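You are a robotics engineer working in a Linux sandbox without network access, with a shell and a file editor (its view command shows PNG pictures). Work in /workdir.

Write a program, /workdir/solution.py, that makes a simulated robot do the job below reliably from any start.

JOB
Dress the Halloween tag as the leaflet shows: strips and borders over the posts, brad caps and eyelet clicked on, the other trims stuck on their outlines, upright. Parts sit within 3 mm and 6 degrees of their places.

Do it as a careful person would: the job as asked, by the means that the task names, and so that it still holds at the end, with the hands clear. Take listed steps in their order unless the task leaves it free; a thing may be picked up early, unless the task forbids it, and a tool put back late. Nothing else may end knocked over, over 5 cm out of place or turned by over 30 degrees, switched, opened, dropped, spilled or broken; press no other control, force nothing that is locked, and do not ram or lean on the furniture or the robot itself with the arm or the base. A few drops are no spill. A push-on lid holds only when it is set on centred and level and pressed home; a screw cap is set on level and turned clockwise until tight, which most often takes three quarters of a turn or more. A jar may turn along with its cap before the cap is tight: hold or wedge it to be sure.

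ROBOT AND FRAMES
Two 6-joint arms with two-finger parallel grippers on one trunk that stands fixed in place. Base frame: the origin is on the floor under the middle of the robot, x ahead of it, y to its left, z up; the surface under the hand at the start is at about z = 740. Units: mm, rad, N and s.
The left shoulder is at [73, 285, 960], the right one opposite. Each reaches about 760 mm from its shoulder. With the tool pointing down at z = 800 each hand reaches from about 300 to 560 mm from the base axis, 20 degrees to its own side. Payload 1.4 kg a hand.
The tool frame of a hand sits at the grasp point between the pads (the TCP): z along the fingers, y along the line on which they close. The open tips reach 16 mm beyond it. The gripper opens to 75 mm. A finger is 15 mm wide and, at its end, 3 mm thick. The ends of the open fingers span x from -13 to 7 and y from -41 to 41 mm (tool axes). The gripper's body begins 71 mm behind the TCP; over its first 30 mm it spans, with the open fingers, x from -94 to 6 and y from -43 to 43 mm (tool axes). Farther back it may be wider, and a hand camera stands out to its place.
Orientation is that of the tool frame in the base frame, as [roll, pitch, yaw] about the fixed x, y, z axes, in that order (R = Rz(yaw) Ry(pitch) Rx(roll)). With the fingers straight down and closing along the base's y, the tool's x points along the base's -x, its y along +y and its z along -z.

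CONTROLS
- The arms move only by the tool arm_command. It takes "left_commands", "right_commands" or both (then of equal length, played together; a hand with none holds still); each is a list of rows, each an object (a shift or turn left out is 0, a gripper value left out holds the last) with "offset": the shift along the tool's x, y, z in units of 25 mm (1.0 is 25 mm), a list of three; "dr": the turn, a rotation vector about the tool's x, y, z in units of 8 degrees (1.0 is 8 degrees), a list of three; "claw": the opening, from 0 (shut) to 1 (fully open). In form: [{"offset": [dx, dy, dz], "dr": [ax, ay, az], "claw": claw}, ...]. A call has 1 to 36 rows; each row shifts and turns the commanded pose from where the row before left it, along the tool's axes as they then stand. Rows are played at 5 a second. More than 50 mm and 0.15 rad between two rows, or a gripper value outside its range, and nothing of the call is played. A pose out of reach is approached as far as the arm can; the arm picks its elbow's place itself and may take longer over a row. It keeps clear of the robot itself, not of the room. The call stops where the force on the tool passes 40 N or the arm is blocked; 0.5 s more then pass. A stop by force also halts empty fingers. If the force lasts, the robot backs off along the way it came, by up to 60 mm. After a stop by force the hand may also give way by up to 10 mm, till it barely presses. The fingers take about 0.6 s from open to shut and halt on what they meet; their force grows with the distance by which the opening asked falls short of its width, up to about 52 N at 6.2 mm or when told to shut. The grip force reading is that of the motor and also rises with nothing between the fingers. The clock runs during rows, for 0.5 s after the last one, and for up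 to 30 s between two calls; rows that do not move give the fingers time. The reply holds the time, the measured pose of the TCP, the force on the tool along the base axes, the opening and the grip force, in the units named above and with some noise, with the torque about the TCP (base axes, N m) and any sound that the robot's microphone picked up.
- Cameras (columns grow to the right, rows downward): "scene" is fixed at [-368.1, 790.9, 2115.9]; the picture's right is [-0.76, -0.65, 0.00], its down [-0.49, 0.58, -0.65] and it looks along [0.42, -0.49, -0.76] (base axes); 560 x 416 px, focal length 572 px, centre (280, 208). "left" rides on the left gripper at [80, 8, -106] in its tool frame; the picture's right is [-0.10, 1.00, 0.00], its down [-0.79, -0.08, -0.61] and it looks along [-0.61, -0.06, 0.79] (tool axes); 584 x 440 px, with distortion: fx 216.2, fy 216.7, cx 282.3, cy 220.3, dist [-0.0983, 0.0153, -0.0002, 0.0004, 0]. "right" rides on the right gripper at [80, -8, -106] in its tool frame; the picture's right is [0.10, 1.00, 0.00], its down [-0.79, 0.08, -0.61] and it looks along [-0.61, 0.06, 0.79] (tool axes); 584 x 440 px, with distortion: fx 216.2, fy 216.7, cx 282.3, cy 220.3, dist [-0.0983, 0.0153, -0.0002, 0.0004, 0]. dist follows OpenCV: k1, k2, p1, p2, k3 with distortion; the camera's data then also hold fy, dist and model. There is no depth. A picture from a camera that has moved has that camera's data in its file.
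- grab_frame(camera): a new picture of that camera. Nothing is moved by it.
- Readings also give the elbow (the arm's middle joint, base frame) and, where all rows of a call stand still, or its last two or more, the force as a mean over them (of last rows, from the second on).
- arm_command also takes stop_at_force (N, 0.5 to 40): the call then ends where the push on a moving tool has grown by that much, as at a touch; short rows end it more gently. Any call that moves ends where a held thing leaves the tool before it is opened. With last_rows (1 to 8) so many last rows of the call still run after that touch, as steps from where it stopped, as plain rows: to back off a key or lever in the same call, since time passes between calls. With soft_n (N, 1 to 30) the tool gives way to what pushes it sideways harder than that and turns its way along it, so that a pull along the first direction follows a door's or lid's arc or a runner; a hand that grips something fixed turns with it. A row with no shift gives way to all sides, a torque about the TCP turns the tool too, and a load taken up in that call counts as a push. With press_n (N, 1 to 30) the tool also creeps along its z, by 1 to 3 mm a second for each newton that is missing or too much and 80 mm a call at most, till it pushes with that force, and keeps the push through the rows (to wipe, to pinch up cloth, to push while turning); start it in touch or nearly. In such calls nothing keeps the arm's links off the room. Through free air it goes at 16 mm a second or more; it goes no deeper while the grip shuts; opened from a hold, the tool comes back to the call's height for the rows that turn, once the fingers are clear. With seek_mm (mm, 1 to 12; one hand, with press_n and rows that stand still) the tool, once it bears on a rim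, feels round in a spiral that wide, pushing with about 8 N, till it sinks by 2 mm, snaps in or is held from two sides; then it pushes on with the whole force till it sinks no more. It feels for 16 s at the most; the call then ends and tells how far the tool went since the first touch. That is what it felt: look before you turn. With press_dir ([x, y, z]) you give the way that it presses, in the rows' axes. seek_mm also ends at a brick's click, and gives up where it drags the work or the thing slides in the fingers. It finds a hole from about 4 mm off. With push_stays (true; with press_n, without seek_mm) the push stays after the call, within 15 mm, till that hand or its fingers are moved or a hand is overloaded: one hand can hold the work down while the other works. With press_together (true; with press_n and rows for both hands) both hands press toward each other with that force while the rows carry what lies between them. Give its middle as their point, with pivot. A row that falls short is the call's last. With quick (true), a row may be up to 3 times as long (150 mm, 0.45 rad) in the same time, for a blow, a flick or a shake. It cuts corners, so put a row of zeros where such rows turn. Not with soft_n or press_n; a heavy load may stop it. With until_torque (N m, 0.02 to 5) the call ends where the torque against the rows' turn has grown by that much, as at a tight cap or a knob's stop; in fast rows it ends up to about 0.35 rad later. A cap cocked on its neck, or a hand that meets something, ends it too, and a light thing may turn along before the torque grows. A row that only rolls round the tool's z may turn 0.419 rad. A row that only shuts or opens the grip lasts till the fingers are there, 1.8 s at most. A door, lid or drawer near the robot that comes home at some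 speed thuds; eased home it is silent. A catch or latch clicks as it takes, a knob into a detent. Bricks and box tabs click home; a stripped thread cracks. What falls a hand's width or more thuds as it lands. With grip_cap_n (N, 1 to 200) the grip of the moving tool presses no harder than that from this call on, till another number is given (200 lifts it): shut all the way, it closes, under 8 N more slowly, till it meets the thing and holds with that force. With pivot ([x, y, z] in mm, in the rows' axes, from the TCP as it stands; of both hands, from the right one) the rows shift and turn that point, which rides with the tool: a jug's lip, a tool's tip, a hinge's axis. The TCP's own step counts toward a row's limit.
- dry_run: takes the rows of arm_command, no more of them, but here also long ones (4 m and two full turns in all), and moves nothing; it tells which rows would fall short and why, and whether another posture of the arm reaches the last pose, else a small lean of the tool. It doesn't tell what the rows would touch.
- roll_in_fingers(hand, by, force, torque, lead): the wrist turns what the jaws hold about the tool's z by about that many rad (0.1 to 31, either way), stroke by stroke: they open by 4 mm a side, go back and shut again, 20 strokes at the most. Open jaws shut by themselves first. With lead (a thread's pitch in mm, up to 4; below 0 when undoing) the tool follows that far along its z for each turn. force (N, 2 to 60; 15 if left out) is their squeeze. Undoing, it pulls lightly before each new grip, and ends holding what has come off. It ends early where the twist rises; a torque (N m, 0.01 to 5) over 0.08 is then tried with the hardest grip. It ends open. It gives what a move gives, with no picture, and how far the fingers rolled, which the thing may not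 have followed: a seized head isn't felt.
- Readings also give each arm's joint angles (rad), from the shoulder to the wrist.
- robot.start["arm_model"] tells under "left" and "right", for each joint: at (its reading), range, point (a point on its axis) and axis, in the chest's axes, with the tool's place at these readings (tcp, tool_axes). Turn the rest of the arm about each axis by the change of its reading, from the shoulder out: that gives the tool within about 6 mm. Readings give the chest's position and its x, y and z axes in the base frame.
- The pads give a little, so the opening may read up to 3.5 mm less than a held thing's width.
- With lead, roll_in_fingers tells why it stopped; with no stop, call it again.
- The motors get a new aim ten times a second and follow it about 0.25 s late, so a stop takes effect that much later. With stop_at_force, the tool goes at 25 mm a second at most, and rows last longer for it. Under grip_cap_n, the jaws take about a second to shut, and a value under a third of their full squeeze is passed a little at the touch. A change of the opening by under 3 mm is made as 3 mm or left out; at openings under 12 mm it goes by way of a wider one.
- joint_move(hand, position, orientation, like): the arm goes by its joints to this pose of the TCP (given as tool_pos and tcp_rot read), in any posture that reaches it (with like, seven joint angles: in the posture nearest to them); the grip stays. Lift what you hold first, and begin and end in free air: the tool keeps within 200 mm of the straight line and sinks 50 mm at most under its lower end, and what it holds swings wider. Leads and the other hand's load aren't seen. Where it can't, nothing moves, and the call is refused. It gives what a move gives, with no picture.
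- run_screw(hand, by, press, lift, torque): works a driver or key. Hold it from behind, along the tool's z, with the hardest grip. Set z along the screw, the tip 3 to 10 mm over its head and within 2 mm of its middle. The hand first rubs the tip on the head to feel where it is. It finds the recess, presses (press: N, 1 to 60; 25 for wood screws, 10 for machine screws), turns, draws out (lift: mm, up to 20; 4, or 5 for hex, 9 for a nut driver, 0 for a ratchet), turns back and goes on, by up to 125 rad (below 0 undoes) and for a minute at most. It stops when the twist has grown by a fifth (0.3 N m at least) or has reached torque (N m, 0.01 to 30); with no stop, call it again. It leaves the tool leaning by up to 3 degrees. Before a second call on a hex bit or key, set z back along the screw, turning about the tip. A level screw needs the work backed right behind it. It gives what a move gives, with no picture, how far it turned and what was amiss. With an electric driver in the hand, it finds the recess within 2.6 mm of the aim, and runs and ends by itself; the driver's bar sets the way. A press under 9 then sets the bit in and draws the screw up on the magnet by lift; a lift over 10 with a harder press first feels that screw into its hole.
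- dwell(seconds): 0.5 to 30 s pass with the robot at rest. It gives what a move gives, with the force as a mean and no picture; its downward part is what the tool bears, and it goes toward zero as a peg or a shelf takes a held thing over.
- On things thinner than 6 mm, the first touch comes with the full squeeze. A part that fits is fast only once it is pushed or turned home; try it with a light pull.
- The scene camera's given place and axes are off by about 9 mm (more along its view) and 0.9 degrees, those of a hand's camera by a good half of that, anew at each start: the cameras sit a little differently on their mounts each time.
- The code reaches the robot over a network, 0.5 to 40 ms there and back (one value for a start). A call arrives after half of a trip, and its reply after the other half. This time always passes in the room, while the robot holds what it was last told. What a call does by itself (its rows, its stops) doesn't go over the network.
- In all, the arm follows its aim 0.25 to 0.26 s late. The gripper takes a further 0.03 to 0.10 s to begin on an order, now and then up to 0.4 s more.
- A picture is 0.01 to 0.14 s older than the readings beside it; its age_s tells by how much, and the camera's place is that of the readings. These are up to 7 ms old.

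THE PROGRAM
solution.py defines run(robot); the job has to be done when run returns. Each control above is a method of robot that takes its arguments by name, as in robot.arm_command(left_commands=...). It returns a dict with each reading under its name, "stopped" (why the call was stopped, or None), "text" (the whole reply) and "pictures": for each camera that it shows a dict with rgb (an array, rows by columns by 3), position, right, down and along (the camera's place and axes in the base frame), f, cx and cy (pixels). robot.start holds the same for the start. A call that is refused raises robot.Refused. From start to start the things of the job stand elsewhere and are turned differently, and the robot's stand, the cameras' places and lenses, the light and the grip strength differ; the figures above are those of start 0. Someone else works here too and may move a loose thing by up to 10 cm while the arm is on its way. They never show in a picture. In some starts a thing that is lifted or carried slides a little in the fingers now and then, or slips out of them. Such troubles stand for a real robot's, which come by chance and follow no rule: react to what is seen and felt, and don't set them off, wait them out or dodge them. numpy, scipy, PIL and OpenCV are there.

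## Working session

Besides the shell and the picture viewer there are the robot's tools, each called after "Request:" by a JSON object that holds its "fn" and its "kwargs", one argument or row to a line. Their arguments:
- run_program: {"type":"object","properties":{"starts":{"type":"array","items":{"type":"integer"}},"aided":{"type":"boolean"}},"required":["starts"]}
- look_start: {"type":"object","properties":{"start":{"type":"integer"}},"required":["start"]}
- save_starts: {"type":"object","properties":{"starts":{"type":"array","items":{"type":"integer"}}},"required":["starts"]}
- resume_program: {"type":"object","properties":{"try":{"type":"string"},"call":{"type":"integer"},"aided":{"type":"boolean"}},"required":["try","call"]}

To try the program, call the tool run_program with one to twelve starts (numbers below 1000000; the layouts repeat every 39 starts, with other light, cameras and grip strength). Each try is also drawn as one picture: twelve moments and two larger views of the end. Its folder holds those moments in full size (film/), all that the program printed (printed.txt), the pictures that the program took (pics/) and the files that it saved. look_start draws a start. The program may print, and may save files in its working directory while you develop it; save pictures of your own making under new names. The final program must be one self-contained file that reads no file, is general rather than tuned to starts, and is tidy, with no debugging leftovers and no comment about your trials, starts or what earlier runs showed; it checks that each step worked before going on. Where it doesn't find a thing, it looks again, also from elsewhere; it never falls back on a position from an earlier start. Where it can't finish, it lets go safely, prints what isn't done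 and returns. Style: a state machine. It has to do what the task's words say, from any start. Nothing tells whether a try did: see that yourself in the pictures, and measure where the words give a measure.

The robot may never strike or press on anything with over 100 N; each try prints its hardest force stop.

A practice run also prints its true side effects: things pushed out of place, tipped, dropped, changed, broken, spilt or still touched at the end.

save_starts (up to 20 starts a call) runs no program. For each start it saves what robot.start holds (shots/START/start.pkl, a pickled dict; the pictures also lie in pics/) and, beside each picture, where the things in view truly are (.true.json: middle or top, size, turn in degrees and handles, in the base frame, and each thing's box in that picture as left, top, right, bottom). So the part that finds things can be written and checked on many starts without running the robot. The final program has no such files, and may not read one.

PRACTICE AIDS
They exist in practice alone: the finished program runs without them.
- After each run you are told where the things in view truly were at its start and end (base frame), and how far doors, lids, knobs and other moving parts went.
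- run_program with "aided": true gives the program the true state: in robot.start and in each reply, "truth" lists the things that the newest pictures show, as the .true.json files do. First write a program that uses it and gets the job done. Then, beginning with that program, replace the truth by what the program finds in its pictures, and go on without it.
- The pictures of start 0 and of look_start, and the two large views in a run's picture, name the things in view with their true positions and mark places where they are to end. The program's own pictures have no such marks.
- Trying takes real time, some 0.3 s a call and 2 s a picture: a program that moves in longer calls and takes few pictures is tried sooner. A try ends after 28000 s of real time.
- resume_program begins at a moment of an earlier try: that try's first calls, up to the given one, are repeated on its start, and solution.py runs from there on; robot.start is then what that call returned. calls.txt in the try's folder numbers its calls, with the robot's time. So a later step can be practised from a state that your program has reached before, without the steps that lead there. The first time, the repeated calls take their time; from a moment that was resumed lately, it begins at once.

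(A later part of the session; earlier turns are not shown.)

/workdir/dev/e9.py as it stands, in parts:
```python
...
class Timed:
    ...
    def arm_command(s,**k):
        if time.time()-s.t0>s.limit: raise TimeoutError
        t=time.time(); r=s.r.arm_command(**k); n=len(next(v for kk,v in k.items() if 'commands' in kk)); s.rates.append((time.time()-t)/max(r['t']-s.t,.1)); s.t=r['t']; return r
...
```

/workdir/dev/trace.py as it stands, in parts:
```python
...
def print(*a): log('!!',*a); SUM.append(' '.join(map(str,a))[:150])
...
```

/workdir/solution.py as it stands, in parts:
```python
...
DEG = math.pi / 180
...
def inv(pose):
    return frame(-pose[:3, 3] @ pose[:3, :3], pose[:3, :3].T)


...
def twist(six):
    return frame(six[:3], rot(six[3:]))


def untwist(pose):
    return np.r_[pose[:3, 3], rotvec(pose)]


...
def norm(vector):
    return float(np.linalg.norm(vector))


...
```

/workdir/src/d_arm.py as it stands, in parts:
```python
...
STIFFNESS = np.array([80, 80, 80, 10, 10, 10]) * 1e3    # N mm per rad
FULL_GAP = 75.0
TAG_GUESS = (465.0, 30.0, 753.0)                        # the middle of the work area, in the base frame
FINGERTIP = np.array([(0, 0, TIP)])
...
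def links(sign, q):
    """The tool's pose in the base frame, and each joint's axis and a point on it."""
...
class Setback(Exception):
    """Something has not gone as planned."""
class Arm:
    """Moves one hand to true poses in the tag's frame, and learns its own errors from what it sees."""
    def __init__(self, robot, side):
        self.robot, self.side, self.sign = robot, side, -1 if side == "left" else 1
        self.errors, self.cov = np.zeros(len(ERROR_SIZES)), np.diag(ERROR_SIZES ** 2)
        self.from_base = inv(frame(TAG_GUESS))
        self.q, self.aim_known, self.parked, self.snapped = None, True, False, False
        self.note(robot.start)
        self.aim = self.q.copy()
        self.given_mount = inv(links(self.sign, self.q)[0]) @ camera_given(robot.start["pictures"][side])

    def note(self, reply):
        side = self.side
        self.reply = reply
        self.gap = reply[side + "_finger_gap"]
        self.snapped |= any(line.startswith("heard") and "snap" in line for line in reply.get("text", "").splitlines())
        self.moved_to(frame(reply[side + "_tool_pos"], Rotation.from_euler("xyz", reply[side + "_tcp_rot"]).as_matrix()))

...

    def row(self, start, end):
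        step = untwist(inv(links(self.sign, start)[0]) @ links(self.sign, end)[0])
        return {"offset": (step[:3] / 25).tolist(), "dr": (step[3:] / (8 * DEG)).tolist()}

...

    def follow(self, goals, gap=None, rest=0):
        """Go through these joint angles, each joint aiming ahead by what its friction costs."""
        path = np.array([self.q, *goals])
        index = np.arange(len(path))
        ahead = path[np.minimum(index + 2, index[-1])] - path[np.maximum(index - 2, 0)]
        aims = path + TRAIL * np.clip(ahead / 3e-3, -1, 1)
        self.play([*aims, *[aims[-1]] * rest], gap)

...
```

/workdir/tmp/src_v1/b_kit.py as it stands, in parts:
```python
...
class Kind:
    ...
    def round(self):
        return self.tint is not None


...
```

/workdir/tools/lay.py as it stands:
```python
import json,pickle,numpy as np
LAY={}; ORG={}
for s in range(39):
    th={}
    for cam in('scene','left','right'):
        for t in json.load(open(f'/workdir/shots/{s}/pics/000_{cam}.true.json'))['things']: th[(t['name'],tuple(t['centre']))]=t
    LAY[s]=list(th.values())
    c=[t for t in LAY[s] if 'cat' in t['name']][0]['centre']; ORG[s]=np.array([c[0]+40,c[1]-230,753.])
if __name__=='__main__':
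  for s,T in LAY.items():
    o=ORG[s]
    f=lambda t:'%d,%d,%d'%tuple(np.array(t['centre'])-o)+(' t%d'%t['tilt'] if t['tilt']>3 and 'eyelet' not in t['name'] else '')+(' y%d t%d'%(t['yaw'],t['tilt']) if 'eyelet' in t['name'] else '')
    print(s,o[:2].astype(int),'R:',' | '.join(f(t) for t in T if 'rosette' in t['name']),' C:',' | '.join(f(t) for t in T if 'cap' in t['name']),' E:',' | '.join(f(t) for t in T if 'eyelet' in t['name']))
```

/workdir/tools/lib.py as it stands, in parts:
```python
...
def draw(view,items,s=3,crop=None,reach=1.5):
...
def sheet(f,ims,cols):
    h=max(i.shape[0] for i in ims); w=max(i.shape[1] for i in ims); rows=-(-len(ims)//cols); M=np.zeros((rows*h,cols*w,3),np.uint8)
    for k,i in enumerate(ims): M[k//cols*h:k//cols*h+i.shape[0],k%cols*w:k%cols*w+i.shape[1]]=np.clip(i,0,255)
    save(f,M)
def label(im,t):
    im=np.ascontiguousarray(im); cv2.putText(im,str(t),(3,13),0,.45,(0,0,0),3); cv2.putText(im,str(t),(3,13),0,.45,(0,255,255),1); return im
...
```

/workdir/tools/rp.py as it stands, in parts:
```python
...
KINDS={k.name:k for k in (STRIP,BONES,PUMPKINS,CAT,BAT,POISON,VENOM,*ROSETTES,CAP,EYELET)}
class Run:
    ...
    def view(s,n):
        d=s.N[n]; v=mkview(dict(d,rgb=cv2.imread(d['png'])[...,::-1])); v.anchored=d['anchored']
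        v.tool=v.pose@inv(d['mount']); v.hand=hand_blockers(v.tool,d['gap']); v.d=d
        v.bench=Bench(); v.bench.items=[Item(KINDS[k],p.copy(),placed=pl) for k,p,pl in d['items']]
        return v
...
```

```bash
cd /workdir && python - <<'E'
import re
p='src/d_arm.py'; s=open(p).read()
old=s[s.index("    def row(self, start, end):"):s.index("    def follow(self, goals")]
new='''    def rows_to(self, goals):
        """Rows through these joint aims, as finely as the robot takes them, and the pose that they lead to."""
        rows, pose = [], self.commanded
        for q in goals:
            step = untwist(inv(pose) @ links(self.sign, q)[0])
            step = np.round(step / ROW_GRAIN) * ROW_GRAIN
            rows.append({"offset": (step[:3] / 25).tolist(), "dr": (step[3:] / (8 * DEG)).tolist()})
            pose = pose @ twist(step)
        return rows, pose

    def allows(self, goals):
        """Whether the robot itself would let the arm go through these joint angles."""
        rows = self.rows_to(goals[::-1 - len(goals) // 36][::-1])[0]
        try:
            return "every row is in reach" in self.robot.dry_run(**{self.side + "_commands": rows})["text"]
        except self.robot.Refused:
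            return False

    def play(self, aims, gap=None, **options):
        """Send the arm through these joint aims, in steps that keep within a row's limits."""
        steps, self.parked = [], False
        for start, end in zip((self.aim, *aims), aims):
            whole = untwist(inv(links(self.sign, start)[0]) @ links(self.sign, end)[0])
            count = int(max(norm(whole[:3]) / 42, norm(whole[3:]) / 0.128, abs(end - start).max() / 0.16)) + 1
            steps += list(np.linspace(start, end, count + 1)[1:])
        while steps:
            (rows, commanded), aim, steps = self.rows_to(steps[:36]), steps[:36][-1], steps[36:]
            if gap is not None:
                rows[0]["claw"] = float(np.clip(gap / FULL_GAP, 0, 1))
            self.note(self.robot.arm_command(**{self.side + "_commands": rows}, **options))
            self.aim, self.commanded = aim, commanded
            if self.reply["stopped"]:
                self.aim, self.commanded, self.aim_known = self.q, links(self.sign, self.q)[0], False
                raise Setback(self.reply["stopped"])

    def renew_aim(self):
        """At the start and after a stop, tell the robot the aim in full.  For free air only."""
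        if not self.aim_known:
            with contextlib.suppress(self.robot.Refused):
                self.note(self.robot.joint_move(hand=self.side, position=self.commanded[:3, 3].tolist(),
                                                orientation=Rotation.from_matrix(self.commanded[:3, :3]).as_euler("xyz").tolist()))
                self.aim_known = not self.reply["stopped"]

'''
s=s.replace(old,new)
s=s.replace("self.q, self.aim_known, self.parked, self.snapped = None, True, False, False","self.q, self.aim_known, self.parked, self.snapped = None, False, False, False")
s=s.replace("        self.aim = self.q.copy()\n        self.given_mount = inv(links(self.sign, self.q)[0]) @","        self.aim, self.commanded = self.q, links(self.sign, self.q)[0]\n        self.given_mount = inv(self.commanded) @")
s=s.replace("FULL_GAP = 75.0\n","ROW_GRAIN = np.array([0.1] * 3 + [0.01 * DEG] * 3)      # the robot rounds each row to these steps\nFULL_GAP = 75.0\n")
open(p,'w').write(s)
E
cat > dev/e14.py <<'E'
import pickle
np.set_printoptions(precision=1,suppress=True,linewidth=220,formatter={'float':lambda v:'%5.1f'%v})
def jm(arm):
    arm.aim_known=False; arm.renew_aim()
def run(robot):
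    R=Arm(robot,'right'); u=np.array([1,1,1,-1,1,1])*1e-3; REC=[]
    base=np.array([0.0,0.45,1.45,0.9,1.5,0.0])
    def lag(tag):
        L=[]
        for way in (1,-1,1,-1):
            R.play([base-way*u*40]); R.play([base-way*u*20,base-way*u*5,base]); L.append((R.aim-R.q)*1e3)
        d=untwist(inv(links(1,base-np.mean(L,0)*1e-3)[0])@links(1,base)[0])
        print('%-22s'%tag,'mid',np.mean(L,0),'half',(L[0]-L[1])/2,'mm',d[:3],'mrad',d[3:]*1e3)
    jm(R); R.play([base]); lag('first')
    for step in (.1,.1,.3,1):
        R.play([base+u*step*(k+1) for k in range(36)]); R.play([base+u*step*(k+37) for k in range(36)]); R.play([base]); lag('72 rows of %.1f'%step)
    for k in range(6): R.play([base+np.array([.5,-.2,.3,-.3,.2,1.0]),base])
    lag('6 long trips')
    for k in range(14):
        R.play([R.aim+u*1.5]); print('lag',(R.aim-R.q)*1e3,'vs joints',(R.q-np.delete(R.reply['right_joint angles'],2))*1e3)
E
cat src/*.py dev/e14.py > solution.py
```

```text
(no output)
```

Request:
{"fn": "run_program", "kwargs": {
  "starts": [0]
}}

```text
start 0: the program ran to its end; ended at 143 s after 82 calls; force stops 0; side effects: none; picture: runs/036_start0/film.png
truly, at the start (base frame, mm): glitter strip middle [390.0, 90.0, 757.0], turned -90.0 degrees; glitter strip middle [390.0, -120.0, 757.0], turned -90.0 degrees; pumpkin border middle [490.0, 215.0, 757.0], turned -90.0 degrees; bone border middle [425.0, 215.0, 757.0], turned -90.0 degrees; cat picture middle [350.0, 215.0, 759.0], turned -90.0 degrees; poison label middle [485.0, -205.0, 760.0], turned -90.0 degrees; venom label middle [485.0, -285.0, 760.0], turned -90.0 degrees; paper rosette middle [383.0, -196.0, 755.0], turned -39.0 degrees; paper rosette middle [352.0, -312.0, 755.0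], turned -60.0 degrees; paper rosette middle [395.0, -284.0, 755.0], turned -72.0 degrees; chipboard bat middle [266.0, 215.0, 760.0], turned -90.0 degrees; brad cap middle [284.0, -222.0, 754.0], turned 178.0 degrees; brad cap middle [287.0, -164.0, 754.0], turned 36.0 degrees; brad cap middle [333.0, -174.0, 754.0], turned 35.0 degrees; brad cap middle [313.0, -414.0, 746.0], turned 134.0 degrees; tufted eyelet middle [256.0, -314.0, 757.0], turned -168.0 degrees
truly, at the end (base frame, mm): glitter strip middle [390.0, 90.0, 757.0], turned -90.0 degrees; glitter strip middle [390.0, -120.0, 757.0], turned -90.0 degrees; pumpkin border middle [490.0, 215.0, 757.0], turned -90.0 degrees; bone border middle [425.0, 215.0, 757.0], turned -90.0 degrees; cat picture middle [350.0, 215.0, 759.0], turned -90.0 degrees; poison label middle [485.0, -205.0, 760.0], turned -90.0 degrees; venom label middle [485.0, -285.0, 760.0], turned -90.0 degrees; paper rosette middle [383.0, -196.0, 755.0], turned -39.0 degrees; paper rosette middle [352.0, -312.0, 755.0], turned -60.0 degrees; paper rosette middle [395.0, -284.0, 755.0], turned -72.0 degrees; chipboard bat middle [266.0, 215.0, 760.0], turned -90.0 degrees; brad cap middle [284.0, -222.0, 754.0], turned 178.0 degrees; brad cap middle [287.0, -164.0, 754.0], turned 36.0 degrees; brad cap middle [333.0, -174.0, 754.0], turned 35.0 degrees; brad cap middle [313.0, -414.0, 746.0], turned 134.0 degrees; tufted eyelet middle [256.0, -314.0, 757.0], turned -168.0 degrees
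first                  mid [ -0.1  -0.1  -0.9  -0.1  -0.1   0.2] half [  1.9  11.4  10.2  -8.4   4.2   3.3] mm [ -0.4   0.0  -0.2] mrad [ -0.1  -1.1   0.2]
72 rows of 0.1         mid [ -0.0  -3.1  -1.1   0.0   1.1  -2.2] half [  3.1  14.9  -0.6   2.2   7.4   6.8] mm [ -0.9  -0.2  -1.4] mrad [  1.1  -4.2  -2.5]
72 rows of 0.1         mid [ -2.2  -2.7  -0.4   0.2  -1.9  -3.6] half [  4.7  13.4   2.4  -0.1   5.2   4.9] mm [ -0.5  -0.7  -1.1] mrad [ -1.2  -3.0  -1.7]
72 rows of 0.3         mid [  1.5  -3.8   0.8  -1.3   0.8   1.9] half [  0.9  12.4   5.9  -4.5   2.8   2.2] mm [ -0.6   0.7  -1.2] mrad [  0.3  -4.1   0.2]
72 rows of 1.0         mid [  0.4  -2.7  -0.7  -0.9  -0.5   1.0] half [  2.6  19.0  -0.2  -1.9   7.7   7.7] mm [ -0.9   0.4  -1.1] mrad [ -0.6  -4.2   0.4]
6 long trips           mid [  2.1  -1.1   1.1  -2.8   2.5   3.2] half [  2.9  12.4   6.7  -5.0   6.5   4.2] mm [ -0.5   0.6  -0.0] mrad [  1.8  -2.7   1.0]
lag [ -1.4 -13.8  -3.4   2.1  -7.1   0.3] vs joints [  0.9  -0.7   0.9  -0.6   0.6  -0.8]
lag [ -0.3 -11.9  -0.9   0.4  -5.8   1.3] vs joints [  0.3   0.9  -2.1  -0.4   0.8  -0.3]
lag [  0.2 -10.5   0.2  -0.7  -4.6   1.9] vs joints [ -0.7   1.0  -1.7   1.2  -0.9   0.6]
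lag [  2.4  -9.5   2.5  -5.5  -2.8   4.1] vs joints [  0.6   1.5  -0.5   0.5   0.8  -0.1]
lag [  3.4  -5.8   0.1  -3.4   0.1   7.0] vs joints [ -0.9  -0.7   1.4  -3.1  -2.6  -1.5]
lag [  5.6  -4.6   2.1  -4.9   1.2   7.3] vs joints [  0.4  -0.4   0.9  -1.1  -0.2  -0.3]
lag [  3.7  -4.0   3.8  -4.8   2.3   7.5] vs joints [ -0.2   0.5   0.7  -0.7  -1.8   0.0]
lag [  3.9  -4.1   8.2  -7.2  -1.3   2.8] vs joints [ -0.9   0.1  -2.2   1.2   2.3   0.2]
lag [  3.1  -1.1   8.0  -6.4   2.1   4.0] vs joints [  0.4   0.6  -0.5   0.9   0.4  -0.5]
lag [  4.3   1.8  -0.6  -2.2   3.3   4.5] vs joints [  0.7  -0.8   1.6  -0.8   0.7   0.5]
lag [  5.6   2.3   0.8  -2.5   4.7   5.7] vs joints [  0.9   0.2   1.7  -1.0   0.8   0.8]
lag [  5.4   4.2  -0.7  -1.5   6.3   7.6] vs joints [  0.6  -0.2   0.7  -1.5   0.7   0.4]
lag [  2.4   3.8   3.4  -9.5   4.0   6.6] vs joints [  0.1   1.7  -1.9   2.0   0.5   0.9]
lag [  2.5   6.1   2.2  -7.2   5.7   8.7] vs joints [ -0.5   0.9   0.8  -0.8   0.3   0.3]
```

```bash
cd /workdir && awk '/APPROACH bone/{f=1} f{print; n++} n>95{exit}' runs/031_start1/trace.txt | cut -c1-170
```

```text
[116 t138 r208 c8] APPROACH bone border left at [ 34.  233.2  17.5] -90/34/4 gap 34 cost 7.6 to POSTS [76.  0.  3.]
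   look #119 l tag=0.61/72 d[-0.  -0.5  0.3] tool [ 32.2 232.2  39.3] -90/34/4
     confirm True bone border [ 35.  232.2   3. ] lean 0 yaw 0 TRUE-est [-0.  -2.2 -0.5] yaw -90 tilt 0
[119 t145 r217 c9] GRIP 
     steer 0: [2.  0.5] -> [2.  0.5]
     steer 0: [0.6 0.3] -> [0.6 0.3]
   look #122 l tag=0.60/62 d[-0.1 -0.2 -0.3] tool [ 32.7 235.   18.1] -90/34/4
     fit bone border 0.76/0.72/180 moved [ 0.3  0.7 -0.2] -> [ 35.3 233.    2.8] lean 0.2 yaw 0.1
     steer 4: [2.1 0.7] -> [0.7 1.4]
   look #130 l tag=0.61/47 d[ 0.1  0.7 -0.6] tool [ 31.  236.4  36.5] -90/34/4
     fit bone border 0.78/0.72/168 moved [ 0.1 -0.2  0.1] -> [ 31.9 232.6  23.5] lean 0.5 yaw -0.1
     hold True [ 4.2  0.  13. ] anchors [ 32.  282.6  23.7  31.8 182.6  23.2] gap 19.2 TRUE-est [ 0.1 -2.6  0. ] yaw -90 tilt 1
[130 t159 r237 c9] CARRY 
   look #133 l tag=0.92/433 d[ 0.8 -0.9  1. ] tool [72.2  3.5 43.4] -89/35/9
     fit bone border 0.74/0.70/159 moved [ 0.1 -0.  -0. ] -> [74.5 -0.4 30.4] lean 6.6 yaw 0.1
     hold True [ 4.2  0.2 13.1] anchors [ 74.4  49.6  30.3  74.6 -50.4  30.6] gap 19.2 TRUE-est [-0.3 -1.6 -0.9] yaw -90 tilt 7
[133 t164 r246 c9] SEAT goal [76.  0.  6.] -90/34/9 open 27
     steer 4: [1.7 1.5] -> [0.9 1.1]
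   look #139 l tag=0.91/408 d[-0.4 -0.8 -0.6] tool [71.6  4.  25. ] -89/34/10
     fit bone border 0.68/0.66/147 moved [ 0.  -0.1  0. ] -> [74.  -0.  12.1] lean 6.9 yaw 0.0
     fit bone border 0.70/0.68/150 moved [ 0.1 -0.9 -0.4] -> [74.1 -0.9 11.7] lean 7.8 yaw 0.0
     hold True [ 4.1  0.2 13.1] anchors [ 74.   50.   12.2  74.1 -50.   12.1] gap 19.2 TRUE-est [-0.9 -1.  -0.6] yaw -90 tilt 8
     steer 6: [2.  1.2] -> [0.6 1.6]
   look #147 l tag=0.91/406 d[-0.3 -1.1  0.9] tool [71.5  4.7 23.7] -89/34/9
     fit bone border 0.69/0.66/147 moved [ 0.  -0.1 -0. ] -> [73.5 -0.6 11.6] lean 6.9 yaw -0.0
     fit bone border 0.69/0.66/147 moved [ 0.1 -0.6 -0.3] -> [73.6 -1.1 11.4] lean 7.3 yaw -0.0
     hold True [ 4.   0.2 13.2] anchors [ 73.5  49.4  11.8  73.5 -50.6  11.4] gap 19.2 TRUE-est [-0.4 -1.4 -0.1] yaw -90 tilt 7
   look #149 l tag=0.91/412 d[1.  0.2 1.1] tool [70.1  3.4 23.3] -90/35/9
     fit bone border 0.68/0.66/147 moved [ 0.  -0.1 -0. ] -> [73.5 -0.6 11.4] lean 7.7 yaw 0.0
     fit bone border 0.69/0.67/148 moved [ 0.1 -0.5 -0.2] -> [73.5 -1.  11.2] lean 8.0 yaw 0.0
     hold True [ 4.   0.2 13.2] anchors [ 73.5  49.4  11.5  73.5 -50.6  11.2] gap 19.2 TRUE-est [-0.3 -1.4  0.1] yaw -90 tilt 8
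     steer 2: [1.4 2.9] -> [0.8 0.7]
   look #154 l tag=0.92/418 d[-0.3 -1.1  0.5] tool [71.   2.8 27.8] -90/35/8
     fit bone border 0.69/0.66/149 moved [ 0. -0. -0.] -> [73.2 -1.4 14.7] lean 6.7 yaw -0.1
     fit bone border 0.71/0.68/151 moved [ 0.  -0.2 -0.1] -> [73.2 -1.6 14.7] lean 7.0 yaw -0.1
     hold True [ 4.   0.2 13.3] anchors [ 73.3  48.6  14.9  73.1 -51.4  14.6] gap 19.2 TRUE-est [-0.  -0.6 -0.2] yaw -90 tilt 7
     steer 6: [3.2 1.5] -> [2.  3.3]
   look #162 l tag=0.92/410 d[-0.3 -0.9  0.6] tool [72.3  3.1 24.2] -89/35/8
     fit bone border 0.69/0.67/149 moved [ 0.  -0.1 -0. ] -> [74.2 -2.2 11.8] lean 6.8 yaw -0.0
     fit bone border 0.70/0.68/150 moved [ 0.1 -0.5 -0.2] -> [74.2 -2.6 11.6] lean 6.9 yaw -0.0
     hold True [ 4.   0.2 13.3] anchors [ 74.2  47.8  11.9  74.2 -52.2  11.7] gap 19.2 TRUE-est [-0.  -0.8 -0.3] yaw -90 tilt 7
   look #164 l tag=0.92/412 d[ 0.7 -0.1  0.7] tool [71.2  2.3 24.1] -90/35/9
     fit bone border 0.69/0.67/147 moved [ 0. -0. -0.] -> [74.2 -2.2 11.8] lean 7.3 yaw -0.0
     fit bone border 0.69/0.67/148 moved [ 0.  -0.3 -0.2] -> [74.2 -2.5 11.6] lean 7.4 yaw -0.0
     hold True [ 4.   0.2 13.3] anchors [ 74.2  47.8  11.9  74.2 -52.2  11.6] gap 19.2 TRUE-est [ 0.  -0.8 -0.2] yaw -90 tilt 7
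     steer 2: [1.9 3.7] -> [0.9 0.5]
   look #169 l tag=0.92/420 d[-0.6 -1.  -0.1] tool [70.8  1.6 26.8] -90/35/8
     fit bone border 0.67/0.64/145 moved [ 0.  0. -0.] -> [72.8 -2.7 13.7] lean 6.2 yaw -0.2
     fit bone border 0.68/0.64/146 moved [0.  0.1 0. ] -> [72.8 -2.7 13.8] lean 6.1 yaw -0.2
     hold True [ 4.   0.3 13.3] anchors [ 72.9  47.3  13.9  72.7 -52.7  13.5] gap 19.2 TRUE-est [-0.7 -1.3 -0.2] yaw -90 tilt 6
     steer 6: [3.5 0.5] -> [0.5 1.9]
   look #177 l tag=0.91/411 d[-0.1 -0.9  0.7] tool [72.6  1.5 24.1] -89/35/8
     fit bone border 0.69/0.68/149 moved [-0.  -0.1  0. ] -> [74.6 -3.9 11.8] lean 6.5 yaw -0.1
     fit bone border 0.70/0.68/151 moved [ 0.  -0.4 -0.2] -> [74.6 -4.3 11.7] lean 6.4 yaw -0.1
     hold True [ 4.   0.3 13.4] anchors [ 74.6  46.1  11.9  74.6 -53.9  11.7] gap 19.2 TRUE-est [-0.4 -1.1 -0.3] yaw -90 tilt 6
   look #179 l tag=0.91/414 d[0.7 0.  0.1] tool [71.7  0.7 24.6] -90/36/8
     fit bone border 0.70/0.69/150 moved [ 0. -0. -0.] -> [74.5 -3.9 11.8] lean 7.0 yaw -0.0
     hold True [ 3.9  0.3 13.4] anchors [ 74.5  46.1  11.9  74.5 -53.9  11.6] gap 19.2 TRUE-est [-0.3 -1.1 -0.2] yaw -90 tilt 7
     steer 4: [2.7 0.4] -> [1.3 1. ]
   look #186 l tag=0.91/413 d[-0.5 -1.1  0.3] tool [70.8  4.4 27.6] -89/36/8
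     fit bone border 0.69/0.66/146 moved [-0.  0. -0.] -> [72.9 -0.2 14.6] lean 6.4 yaw 0.1
     fit bone border 0.69/0.66/146 moved [-0. -0. -0.] -> [72.9 -0.3 14.6] lean 6.3 yaw 0.1
     hold True [ 3.9  0.2 13.4] anchors [ 72.8  49.8  14.8  73.  -50.2  14.3] gap 19.2 TRUE-est [-0.7 -0.8 -0.1] yaw -90 tilt 6
     steer 6: [3.7 1.4] -> [1.8 1.9]
   look #194 l tag=0.92/414 d[-0.5 -1.   0.5] tool [71.4  5.8 24. ] -89/36/8
     fit bone border 0.66/0.63/141 moved [-0. -0.  0.] -> [73.   0.1 11.5] lean 6.4 yaw 0.1
     fit bone border 0.67/0.63/142 moved [ 0.  -0.3 -0.1] -> [73.1 -0.2 11.3] lean 6.4 yaw 0.1
     hold True [ 3.9  0.2 13.4] anchors [ 72.9  50.1  11.6  73.2 -49.9  11.3] gap 19.2 TRUE-est [ 0.1 -1.1  0. ] yaw -90 tilt 6
   look #196 l tag=0.91/413 d[ 0.  -0.4  0.4] tool [70.9  5.2 24. ] -89/36/8
     fit bone border 0.68/0.65/144 moved [ 0. -0. -0.] -> [73.1  0.1 11.3] lean 6.6 yaw 0.2
     fit bone border 0.68/0.65/145 moved [ 0.  -0.2 -0.1] -> [73.1 -0.1 11.3] lean 6.7 yaw 0.2
     hold True [ 3.9  0.2 13.4] anchors [ 72.9  50.1  11.5  73.2 -49.9  11.2] gap 19.2 TRUE-est [ 0.1 -1.1  0.2] yaw -90 tilt 7
     steer 0: [0.8 0.4] -> [0.8 0.4]
   look #199 l tag=0.90/407 d[-0.4 -1.   0.7] tool [72.9  3.9 27.4] -89/36/8
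     fit bone border 0.70/0.67/149 moved [ 0.  0. -0.] -> [74.9 -0.8 14.4] lean 6.5 yaw 0.2
     fit bone border 0.70/0.68/150 moved [ 0.   0.1 -0. ] -> [74.9 -0.7 14.4] lean 6.6 yaw 0.2
     hold True [ 3.9  0.2 13.5] anchors [ 74.8  49.2  14.5  75.1 -50.8  14.3] gap 19.2 TRUE-est [ 0.2 -1.2  0.1] yaw -90 tilt 6
     steer 6: [2.8 1.1] -> [0.8 1.2]
   look #207 l tag=0.92/412 d[-0.1 -0.7  0.3] tool [73.8  4.2 24.6] -90/36/8
     fit bone border 0.70/0.68/149 moved [ 0.  -0.1  0.1] -> [75.8 -1.3 11.9] lean 6.4 yaw 0.0
     fit bone border 0.70/0.68/148 moved [ 0.  -0.4 -0. ] -> [75.8 -1.6 11.7] lean 6.4 yaw 0.0
     hold True [ 3.8  0.3 13.4] anchors [ 75.8  48.7  12.   75.8 -51.3  11.8] gap 19.2 TRUE-est [-0.6 -0.7 -0.4] yaw -90 tilt 6
   look #209 l tag=0.91/411 d[ 0.6  0.5 -0.1] tool [72.9  3.  24.8] -90/36/8
     fit bone border 0.70/0.68/150 moved [ 0. -0.  0.] -> [75.7 -1.4 11.8] lean 6.9 yaw 0.1
     hold True [ 3.8  0.3 13.4] anchors [ 75.6  48.6  11.9  75.8 -51.4  11.8] gap 19.2 TRUE-est [-0.5 -0.6 -0.3] yaw -90 tilt 7
     steer 0: [1. 1.] -> [1. 1.]
   look #212 l tag=0.91/415 d[-0.  -0.9  0.3] tool [70.1  4.5 25.6] -90/36/7
     fit bone border 0.68/0.65/144 moved [-0.  0. -0.] -> [72.1 -0.4 12.7] lean 6.1 yaw 0.0
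     fit bone border 0.68/0.65/144 moved [-0.  -0.1 -0.1] -> [72.1 -0.5 12.7] lean 6.1 yaw 0.0
     hold True [ 3.8  0.3 13.4] anchors [ 72.1  49.6  12.8  72.1 -50.4  12.6] gap 19.2 TRUE-est [-0.9 -0.6 -0.2] yaw -90 tilt 6
     steer 6: [2.6 0.7] -> [0.7 1.6]
   look #220 l tag=0.91/418 d[ 0.1 -0.   0.2] tool [70.8  4.1 24.3] -90/36/7
     fit bone border 0.69/0.65/146 moved [-0. -0. -0.] -> [72.9 -0.9 11.5] lean 6.1 yaw -0.0
     fit bone border 0.67/0.65/143 moved [ 0.  -0.4 -0.2] -> [72.9 -1.3 11.4] lean 6.1 yaw -0.0
     hold True [ 3.8  0.3 13.5] anchors [ 72.9  49.1  11.7  72.9 -50.9  11.3] gap 19.2 TRUE-est [-0.7 -1.1 -0. ] yaw -90 tilt 6
   look #222 l tag=0.90/411 d[ 0.6 -0.   0.5] tool [70.3  4.1 23.7] -90/37/8
```

```bash
cd /workdir && grep -n "APPROACH\|confirm\|!!\|CHOOSE b\|SEARCH" runs/031_start2/trace.txt | sed -n 8,75p | cut -c1-190; python tools/lay.py | sed -n '3p;4p;8p'
```

```text
28:[49 t62 r83 c5] SEARCH 
31:[52 t66 r87 c6] SEARCH 
33:[55 t68 r91 c6] CHOOSE bra(-198,-17,179) ora(-38,-183,0) bra(-100,-143,0) gre(-26,-251,0) bra(-207,70,0) eye(-40,-367,91) pur(25,-282,0)
34:[55 t68 r91 c6] SEARCH 
36:[58 t72 r96 c6] CHOOSE bra(-198,-17,179) ora(-38,-183,0) bra(-100,-143,0) gre(-26,-251,0) bra(-207,70,0) eye(-40,-367,91) pur(26,-283,0) bra(155,-372,0)
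37:[58 t72 r96 c7] APPROACH strip right at [  -0.9 -105.    18.8] 0/22/0 gap 28 cost 3.7 to POSTS [-12. -50.   0.]
39:     confirm True strip [  -0.1 -105.1    3.1] lean 0 yaw -0 TRUE-est [ 0.1  0.1 -0.6] yaw -90 tilt 0
68:[97 t115 r164 c8] APPROACH strip left at [  0.  105.   17.1] 0/0/0 gap 28 cost 2.7 to POSTS [-12.  50.   0.]
70:     confirm True strip [  0.3 105.    3.1] lean 0 yaw 0 TRUE-est [-0.3 -0.  -0.6] yaw -90 tilt 0
101:[135 t162 r239 c9] APPROACH bone border left at [ 35.  228.3  17.7] 90/-8/0 gap 34 cost 5.0 to POSTS [76.  0.  3.]
103:     confirm True bone border [ 34.8 231.1   2.9] lean 0 yaw 0 TRUE-est [ 0.2 -1.1 -0.4] yaw -90 tilt 0
135:[171 t208 r311 c11] APPROACH pumpkin border left at [ 99.1 239.   15.9] -90/0/4 gap 43 cost 4.9 to POSTS [-100.    0.    3.]
137:     confirm True pumpkin border [ 99.3 230.9   2.8] lean 1 yaw -0 TRUE-est [ 0.7 -0.9 -0.3] yaw -90 tilt 0
240:!! Setback in seat: the pumpkin border does not go over its posts
253:[309 t360 r632 c16] APPROACH pumpkin border left at [ 99.1 238.8  16.9] -90/8/4 gap 43 cost 6.7 to POSTS [-100.    0.    3.]
255:     confirm True pumpkin border [ 96.5 226.    3.1] lean 0 yaw 0 TRUE-est [ 0.5 -0.  -0.6] yaw -90 tilt 0
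359:!! Setback in seat: the pumpkin border does not go over its posts
372:[445 t500 r941 c22] APPROACH pumpkin border left at [ 98.4 237.3  16.1] 90/-8/-7 gap 43 cost 7.4 to POSTS [-100.    0.    3.]
374:     confirm True pumpkin border [ 99.1 228.7   2.8] lean 0 yaw 0 TRUE-est [-0.1 -1.7 -0.3] yaw -90 tilt 0
406:[482 t550 r1023 c23] APPROACH brad cap left at [-101.7 -142.4   14. ] -45/22/0 gap 30 cost 3.6 to CLICK [76. 50.  6.]
408:     confirm True brad cap [-101.  -142.3   -5. ] lean 0 yaw -3 TRUE-est [ 0.  -0.7  0. ] yaw -45 tilt 0
435:[514 t593 r1090 c24] CHOOSE bra(-198,-17,179) ora(-38,-183,0) gre(-26,-251,0) bra(-207,70,0) eye(-40,-367,91) pur(26,-283,0) bra(155,-372,0)
436:[514 t593 r1091 c25] APPROACH brad cap left at [-202.1  -23.5    6.8] -120/-33/0 gap 30 cost 21.2 to NONE [-153.9  -67.8    2.8]
438:     confirm False brad cap [-198.7  -17.7   -1. ] lean 180 yaw -84 TRUE-est [-0.3 -0.3  0. ] yaw 45 tilt 180
439:!! The brad cap is not where it was.
441:[517 t600 r1100 c25] SEARCH 
444:[521 t609 r1110 c26] APPROACH brad cap right at [-202.   -24.2    3.9] 60/48/0 gap 26 cost 21.5 to NONE [-146.1  -72.2    2.8]
446:     confirm False brad cap [-197.9  -17.1   -1. ] lean 180 yaw -68 TRUE-est [-1.1 -0.9  0. ] yaw 45 tilt 180
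447:!! The brad cap is not where it was.
449:[526 t622 r1123 c27] SEARCH 
452:[529 t628 r1130 c27] APPROACH brad cap left at [-199.3  -17.4    6.9] -45/28/0 gap 26 cost 5.9 to CLICK [ 76. -50.   6.]
454:     confirm True brad cap [-199.3  -16.7   -1. ] lean 180 yaw -55 TRUE-est [ 0.3 -1.3  0. ] yaw 45 tilt 180
455:[534 t639 r1143 c29] APPROACH brad cap right at [-203.4  -23.8    3.9] 60/48/0 gap 30 cost 20.8 to NONE [-146.1  -72.2    2.8]
457:     confirm False brad cap [-199.3  -16.7   -1. ] lean 180 yaw -55 TRUE-est [ 0.3 -1.3  0. ] yaw 45 tilt 180
458:!! The brad cap is not where it was.
460:[539 t652 r1158 c29] SEARCH 
463:[542 t660 r1168 c31] APPROACH brad cap right at [-203.1  -24.8    3.9] 60/48/0 gap 30 cost 20.9 to NONE [-146.1  -72.2    2.8]
465:     confirm False brad cap [-199.   -17.7   -1. ] lean 180 yaw 43 TRUE-est [-0.  -0.3  0. ] yaw 45 tilt 180
466:!! The brad cap is not where it was.
468:[545 t667 r1177 c32] SEARCH 
471:[548 t674 r1187 c33] APPROACH brad cap right at [-202.6  -24.9    5.7] 60/48/0 gap 30 cost 21.3 to NONE [-146.1  -72.2    2.8]
473:     confirm False brad cap [-198.7  -18.    -1. ] lean 180 yaw 75 TRUE-est [-0.3  0.   0. ] yaw 45 tilt 180
474:!! The brad cap is not where it was.
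476:[551 t681 r1196 c34] SEARCH 
479:[554 t688 r1205 c35] APPROACH brad cap right at [-202.4  -24.5    5.7] 60/48/0 gap 30 cost 21.2 to NONE [-146.1  -72.2    2.8]
481:     confirm False brad cap [-198.4  -17.7   -1. ] lean 180 yaw 110 TRUE-est [-0.6 -0.3  0. ] yaw 45 tilt 180
482:!! The brad cap is not where it was.
484:[557 t695 r1214 c36] SEARCH 
487:[560 t702 r1222 c36] APPROACH brad cap left at [-199.4  -15.5    6.9] -45/28/0 gap 26 cost 5.9 to CLICK [ 76. -50.   6.]
489:     confirm True brad cap [-196.4  -20.1  -13. ] lean 0 yaw 171 TRUE-est [-2.6  2.1  0. ] yaw 45 tilt 180
573:!! Setback in click: the brad cap does not click
580:!! Setback in carry: the left hand has no way there
587:!! Setback in carry: the left hand has no way there
594:!! Setback in carry: the left hand has no way there
601:!! Setback in carry: the left hand has no way there
608:!! Setback in carry: the left hand has no way there
614:!! Setback in carry: the left hand has no way there
621:!! Setback in carry: the left hand has no way there
628:!! Setback in carry: the left hand has no way there
635:!! Setback in carry: the left hand has no way there
642:!! Setback in carry: the left hand has no way there
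649:!! Setback in carry: the left hand has no way there
656:!! Setback in carry: the left hand has no way there
663:!! Setback in carry: the left hand has no way there
669:!! Setback in carry: the left hand has no way there
676:!! Setback in carry: the left hand has no way there
683:!! Setback in carry: the left hand has no way there
690:!! Setback in carry: the left hand has no way there
2 [490  85] R: -38,-183,2 | 26,-283,10 | -26,-251,2  C: -208,70,-7 | -101,-143,1 | -199,-18,-7 t180 | 155,-371,-7  E: -30,-367,-4 y-87 t92
3 [540 135] R: -20,-200,2 | 39,-231,4 t21 | -23,-279,2  C: -39,-394,-7 | -168,-221,1 | -120,-427,-7 | -195,-307,-7  E: -170,-103,4 y-3 t92
7 [490 -15] R: 29,-144,2 | -38,-269,2 | 36,-246,4 t22  C: 132,-278,1 | -45,-163,1 | 70,-353,-7 t180 | 138,-352,-7  E: -155,-55,4 y52 t92
```

```bash
cd /workdir/tools && cat > v1.py <<'E'
from rp import *
R=Run(sys.argv[1]); ns=eval(sys.argv[2]); N=sorted(R.N)
ims=[]
for n in ns:
    n=min(N,key=lambda m:abs(m-n)); v=R.view(n); f=v.d['fits']
    ims.append(label(draw(v,[(KINDS[k].shape,p) for k,p,sc,c in f[-1:]],int(sys.argv[4]) if len(sys.argv)>4 else 1,eval(sys.argv[5]) if len(sys.argv)>5 else None),'%d %s %s'%(n,v.d['state'],v.d['side'])))
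sheet('/workdir/tmp/a.png',ims,int(sys.argv[3]) if len(sys.argv)>3 else 3)
E
python v1.py 031_start2 "[517,521,526,529,534,563]" 3; grep -n "look #5[1-6]" ../runs/031_start2/trace.txt | head -20 | cut -c1-150
```

```text
29:   look #52 r tag=None tool [-168.5 -131.    46.6] 48/-10/0
32:   look #55 r tag=0.88/283 d[-1.   0.8 -0.4] tool [ -42.4 -133.3   43.9] 36/5/0
437:   look #517 l tag=0.85/294 d[ 0.5  0.3 -0.1] tool [-205.1  -21.2   28.8] -120/-33/-1
442:   look #521 l tag=None tool [-229.7  -14.9   52.9] 13/-10/0
445:   look #526 r tag=0.67/101 d[-0.2 -0.8 -0.3] tool [-201.5  -24.3   29.7] 60/48/0
450:   look #529 r tag=None tool [-233.   -26.    49.4] 1/-10/0
453:   look #534 l tag=0.65/208 d[ 0.2  0.5 -0. ] tool [-199.4  -15.3   30.8] -45/27/0
456:   look #539 r tag=0.65/93 d[-0.4  0.2 -0.3] tool [-203.6  -21.9   30. ] 60/48/0
461:   look #542 r tag=0.85/154 d[0.7 1.3 1. ] tool [-209.6  -49.8   52.1] 61/-10/0
464:   look #545 r tag=0.65/88 d[-0.3 -0.1 -0.2] tool [-205.1  -25.2   28.8] 60/48/0
469:   look #548 r tag=0.81/153 d[0.4 1.1 0.6] tool [-209.3  -50.4   52.1] 61/-10/0
472:   look #551 r tag=0.67/87 d[-0.2  0.  -0.2] tool [-203.3  -25.4   27.9] 60/48/0
477:   look #554 r tag=0.86/300 d[ 2.1 -0.5  0.2] tool [-173.6  -46.3   51.2] 120/-10/0
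480:   look #557 r tag=0.65/88 d[-0.9  1.2 -0. ] tool [-202.5  -23.1   29.2] 61/48/0
485:   look #560 r tag=None tool [-233.5  -26.1   49.7] 1/-10/0
488:   look #565 l tag=0.66/209 d[ 0.1  0.3 -0.1] tool [-200.2  -15.4   29.3] -45/27/0
```

View /workdir/tmp/a.png

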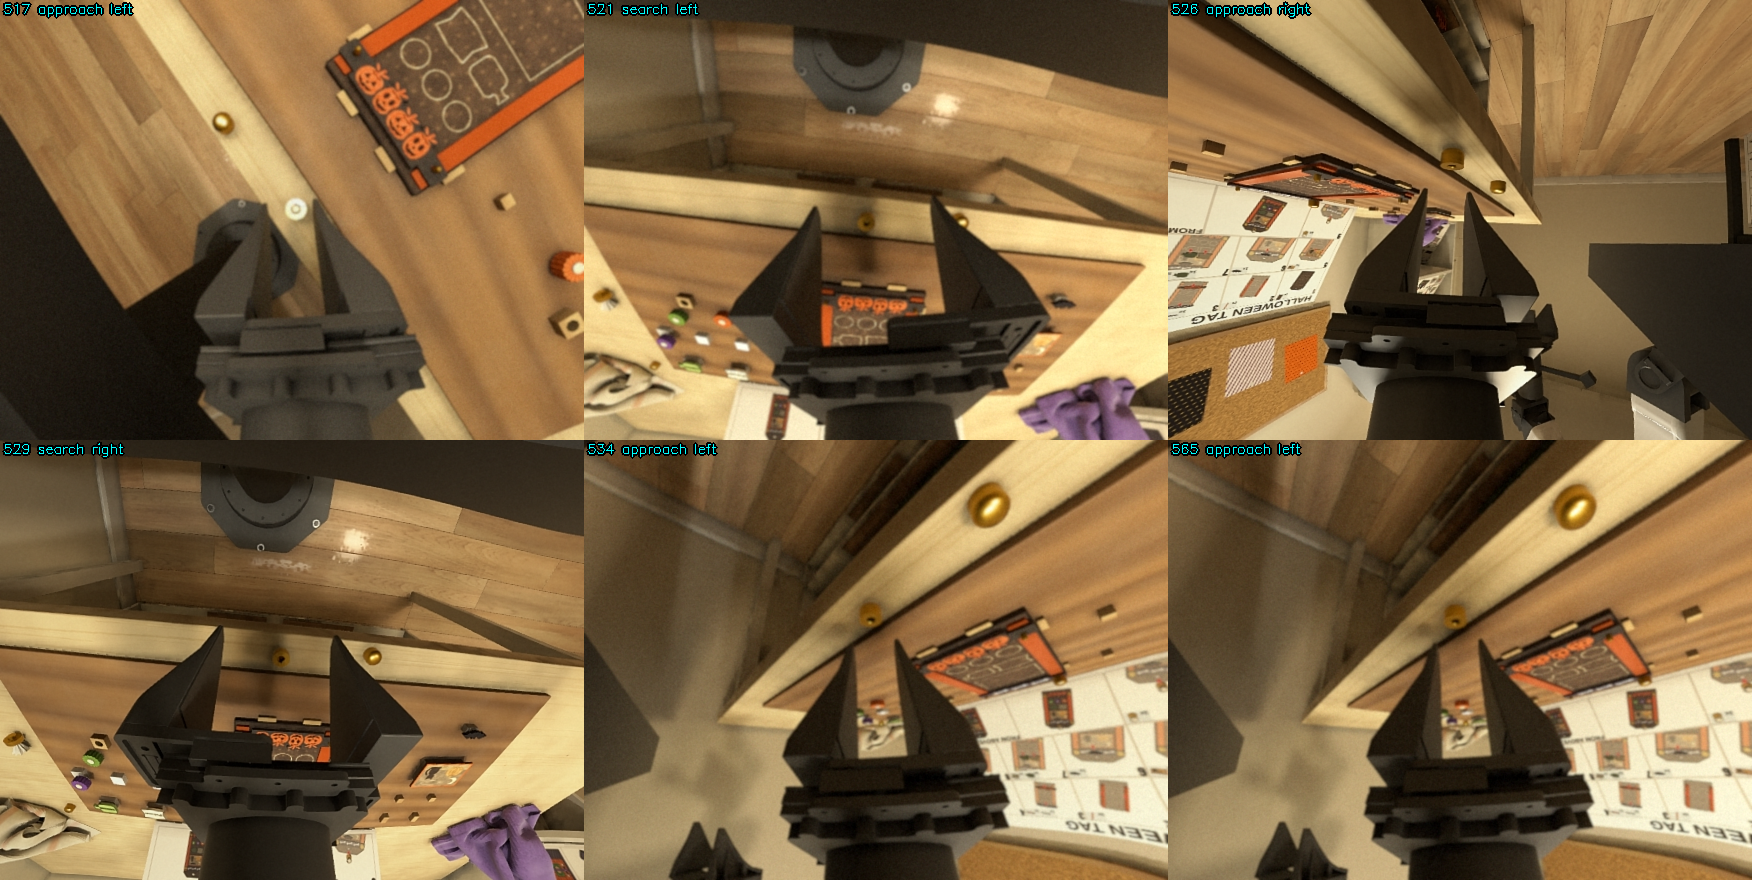

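```bash
cd /workdir && grep -n "APPROACH\|confirm\|!!\|CHOOSE b\|SEARCH" runs/031_start3/trace.txt | sed -n '/bone/,$p' | cut -c1-170 | head -70
```

```text
125:[167 t205 r294 c11] APPROACH bone border left at [ 33.5 230.   15.6] 90/0/-7 gap 34 cost 6.9 to POSTS [76.  0.  3.]
127:     confirm True bone border [ 34.7 229.8   2.9] lean 0 yaw 0 TRUE-est [ 0.3  0.2 -0.4] yaw -90 tilt 0
176:[216 t262 r398 c14] APPROACH pumpkin border left at [ 96.9 238.5  14.9] -90/0/13 gap 35 cost 11.1 to POSTS [-100.    0.    3.]
178:     confirm True pumpkin border [100.8 231.4   2.7] lean 1 yaw 0 TRUE-est [-0.8 -1.4 -0.2] yaw -90 tilt 0
180:!! No pumpkin border is in reach; looking again.
182:[220 t275 r415 c17] SEARCH 
185:[224 t286 r427 c18] SEARCH 
188:[227 t289 r430 c18] SEARCH 
191:[230 t293 r435 c18] SEARCH 
194:[233 t297 r440 c18] SEARCH 
197:[236 t300 r445 c18] SEARCH 
200:[239 t304 r450 c18] SEARCH 
203:[242 t307 r454 c18] SEARCH 
206:[245 t311 r459 c18] SEARCH 
208:[248 t316 r464 c19] CHOOSE bra(-215,-158,0) bra(-203,-370,0) bra(-108,-350,0) eye(-181,-102,91) ora(-20,-199,0) pur(37,-235,19) gre(-23,-278,0)
209:[248 t316 r464 c19] SEARCH 
211:[251 t318 r469 c19] CHOOSE bra(-203,-370,0) bra(-108,-350,0) eye(-181,-102,91) ora(-20,-199,0) pur(37,-235,19) gre(-23,-278,0) bra(-194,-309,0) bra(-166,-222,0)
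212:[251 t318 r470 c20] APPROACH pumpkin border left at [ 97.2 240.2  15.1] -90/0/13 gap 35 cost 10.9 to POSTS [-100.    0.    3.]
214:     confirm True pumpkin border [100.7 230.8   3.1] lean 1 yaw -0 TRUE-est [-0.7 -0.8 -0.6] yaw -90 tilt 0
243:[292 t373 r558 c23] APPROACH brad cap left at [-168.1 -220.    14.9] -60/28/0 gap 30 cost 4.8 to CLICK [76. 50.  6.]
245:     confirm True brad cap [-168.3 -221.1   -5. ] lean 0 yaw -114 TRUE-est [0.3 0.1 0. ] yaw -112 tilt 0
274:[333 t423 r649 c24] CHOOSE bra(-203,-370,0) bra(-108,-350,0) eye(-181,-102,91) ora(-20,-199,0) pur(37,-235,19) gre(-23,-278,0) bra(-195,-308,0)
275:[333 t423 r649 c24] APPROACH brad cap left at [-110.5 -346.8    6.5] -60/39/0 gap 30 cost 6.8 to CLICK [ 76. -50.   6.]
277:     confirm False brad cap [-108.3 -350.6  -12.9] lean 0 yaw -65 TRUE-est [-11.7 -76.4  -0.1] yaw -156 tilt 0
278:!! The brad cap is not where it was.
280:[336 t428 r657 c25] APPROACH brad cap right at [ -40.1 -395.     4.8] -15/22/0 gap 30 cost 9.2 to NONE [ -50. -140.   -5.]
282:     confirm False brad cap [ -38.5 -395.5  -13. ] lean 0 yaw -44 TRUE-est [-0.5  1.5  0. ] yaw 69 tilt 0
283:!! The brad cap is not where it was.
285:[341 t442 r672 c25] SEARCH 
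288:[344 t446 r678 c26] SEARCH 
291:[347 t449 r682 c26] SEARCH 
294:[350 t451 r686 c27] APPROACH brad cap left at [-110.  -348.1    6.5] -60/39/0 gap 30 cost 7.2 to CLICK [ 76. -50.   6.]
296:     confirm False brad cap [-107.8 -351.9  -12.9] lean 0 yaw 110 TRUE-est [-12.2 -75.1  -0.1] yaw -156 tilt 0
297:!! The brad cap is not where it was.
299:[355 t463 r701 c28] APPROACH brad cap right at [ -40.3 -394.5    4.9] -15/22/0 gap 30 cost 9.2 to NONE [ -50. -140.   -5.]
301:     confirm False brad cap [ -38.7 -394.9  -13. ] lean 0 yaw -48 TRUE-est [-0.3  0.9 -0. ] yaw 69 tilt 0
302:!! The brad cap is not where it was.
304:[360 t477 r716 c28] SEARCH 
307:[363 t482 r723 c29] APPROACH brad cap left at [-117.5 -345.9    6.5] -60/39/0 gap 30 cost 6.9 to CLICK [ 76. -50.   6.]
309:     confirm False brad cap [-115.3 -349.7  -13. ] lean 0 yaw 134 TRUE-est [ -4.7 -77.3  -0. ] yaw -156 tilt 0
310:!! The brad cap is not where it was.
312:[368 t494 r735 c29] SEARCH 
315:[373 t506 r748 c30] APPROACH brad cap left at [-115.6 -347.     6.5] -60/39/0 gap 30 cost 7.0 to CLICK [ 76. -50.   6.]
317:     confirm False brad cap [-113.4 -350.8  -13. ] lean 0 yaw -92 TRUE-est [ -6.6 -76.2  -0. ] yaw -156 tilt 0
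318:!! The brad cap is not where it was.
320:[378 t518 r762 c30] SEARCH 
323:[383 t529 r776 c30] APPROACH brad cap left at [-100.9 -337.9    6. ] -75/44/0 gap 30 cost 7.6 to CLICK [ 76. -50.   6.]
325:     confirm False brad cap [ -99.4 -343.3  -13. ] lean 0 yaw 136 TRUE-est [ 60.4 -50.7  -0. ] yaw 69 tilt 0
326:!! The brad cap is not where it was.
328:[388 t540 r789 c31] SEARCH 
331:[393 t552 r801 c31] APPROACH brad cap left at [-101.6 -341.3    6.5] -60/39/0 gap 30 cost 7.5 to CLICK [ 76. -50.   6.]
333:     confirm False brad cap [ -99.4 -345.2  -13. ] lean 0 yaw 93 TRUE-est [ 60.4 -48.8  -0. ] yaw 69 tilt 0
334:!! The brad cap is not where it was.
336:[398 t564 r815 c32] APPROACH brad cap right at [ -40.2 -396.     4.8] -15/22/0 gap 30 cost 9.2 to NONE [-100. -100.   -5.]
338:     confirm False brad cap [ -38.6 -396.4  -13. ] lean 0 yaw -80 TRUE-est [-0.4  2.4  0. ] yaw 69 tilt 0
339:!! The brad cap is not where it was.
341:!! DEV skip brad cap
342:[403 t577 r829 c33] SEARCH 
345:[406 t583 r836 c33] SEARCH 
348:[409 t586 r840 c33] SEARCH 
351:[412 t589 r845 c34] APPROACH brad cap right at [-197.4 -307.7    6. ] 0/28/0 gap 30 cost 4.2 to CLICK [-100.   50.    6.]
353:     confirm False brad cap [-195.4 -307.7  -12.8] lean 0 yaw -62 TRUE-est [ 0.4  0.7 -0.2] yaw -175 tilt 0
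354:!! The brad cap is not where it was.
356:[415 t595 r852 c34] SEARCH 
359:[418 t600 r858 c34] SEARCH 
362:[421 t602 r862 c35] SEARCH 
365:[424 t605 r866 c35] APPROACH brad cap right at [-117.9 -347.     5.9] -60/28/0 gap 30 cost 4.4 to CLICK [-100.   50.    6.]
367:     confirm False brad cap [-116.9 -348.7  -13. ] lean 0 yaw 171 TRUE-est [ -3.1 -78.3  -0. ] yaw -156 tilt 0
368:!! The brad cap is not where it was.
370:[427 t610 r872 c36] SEARCH 
```

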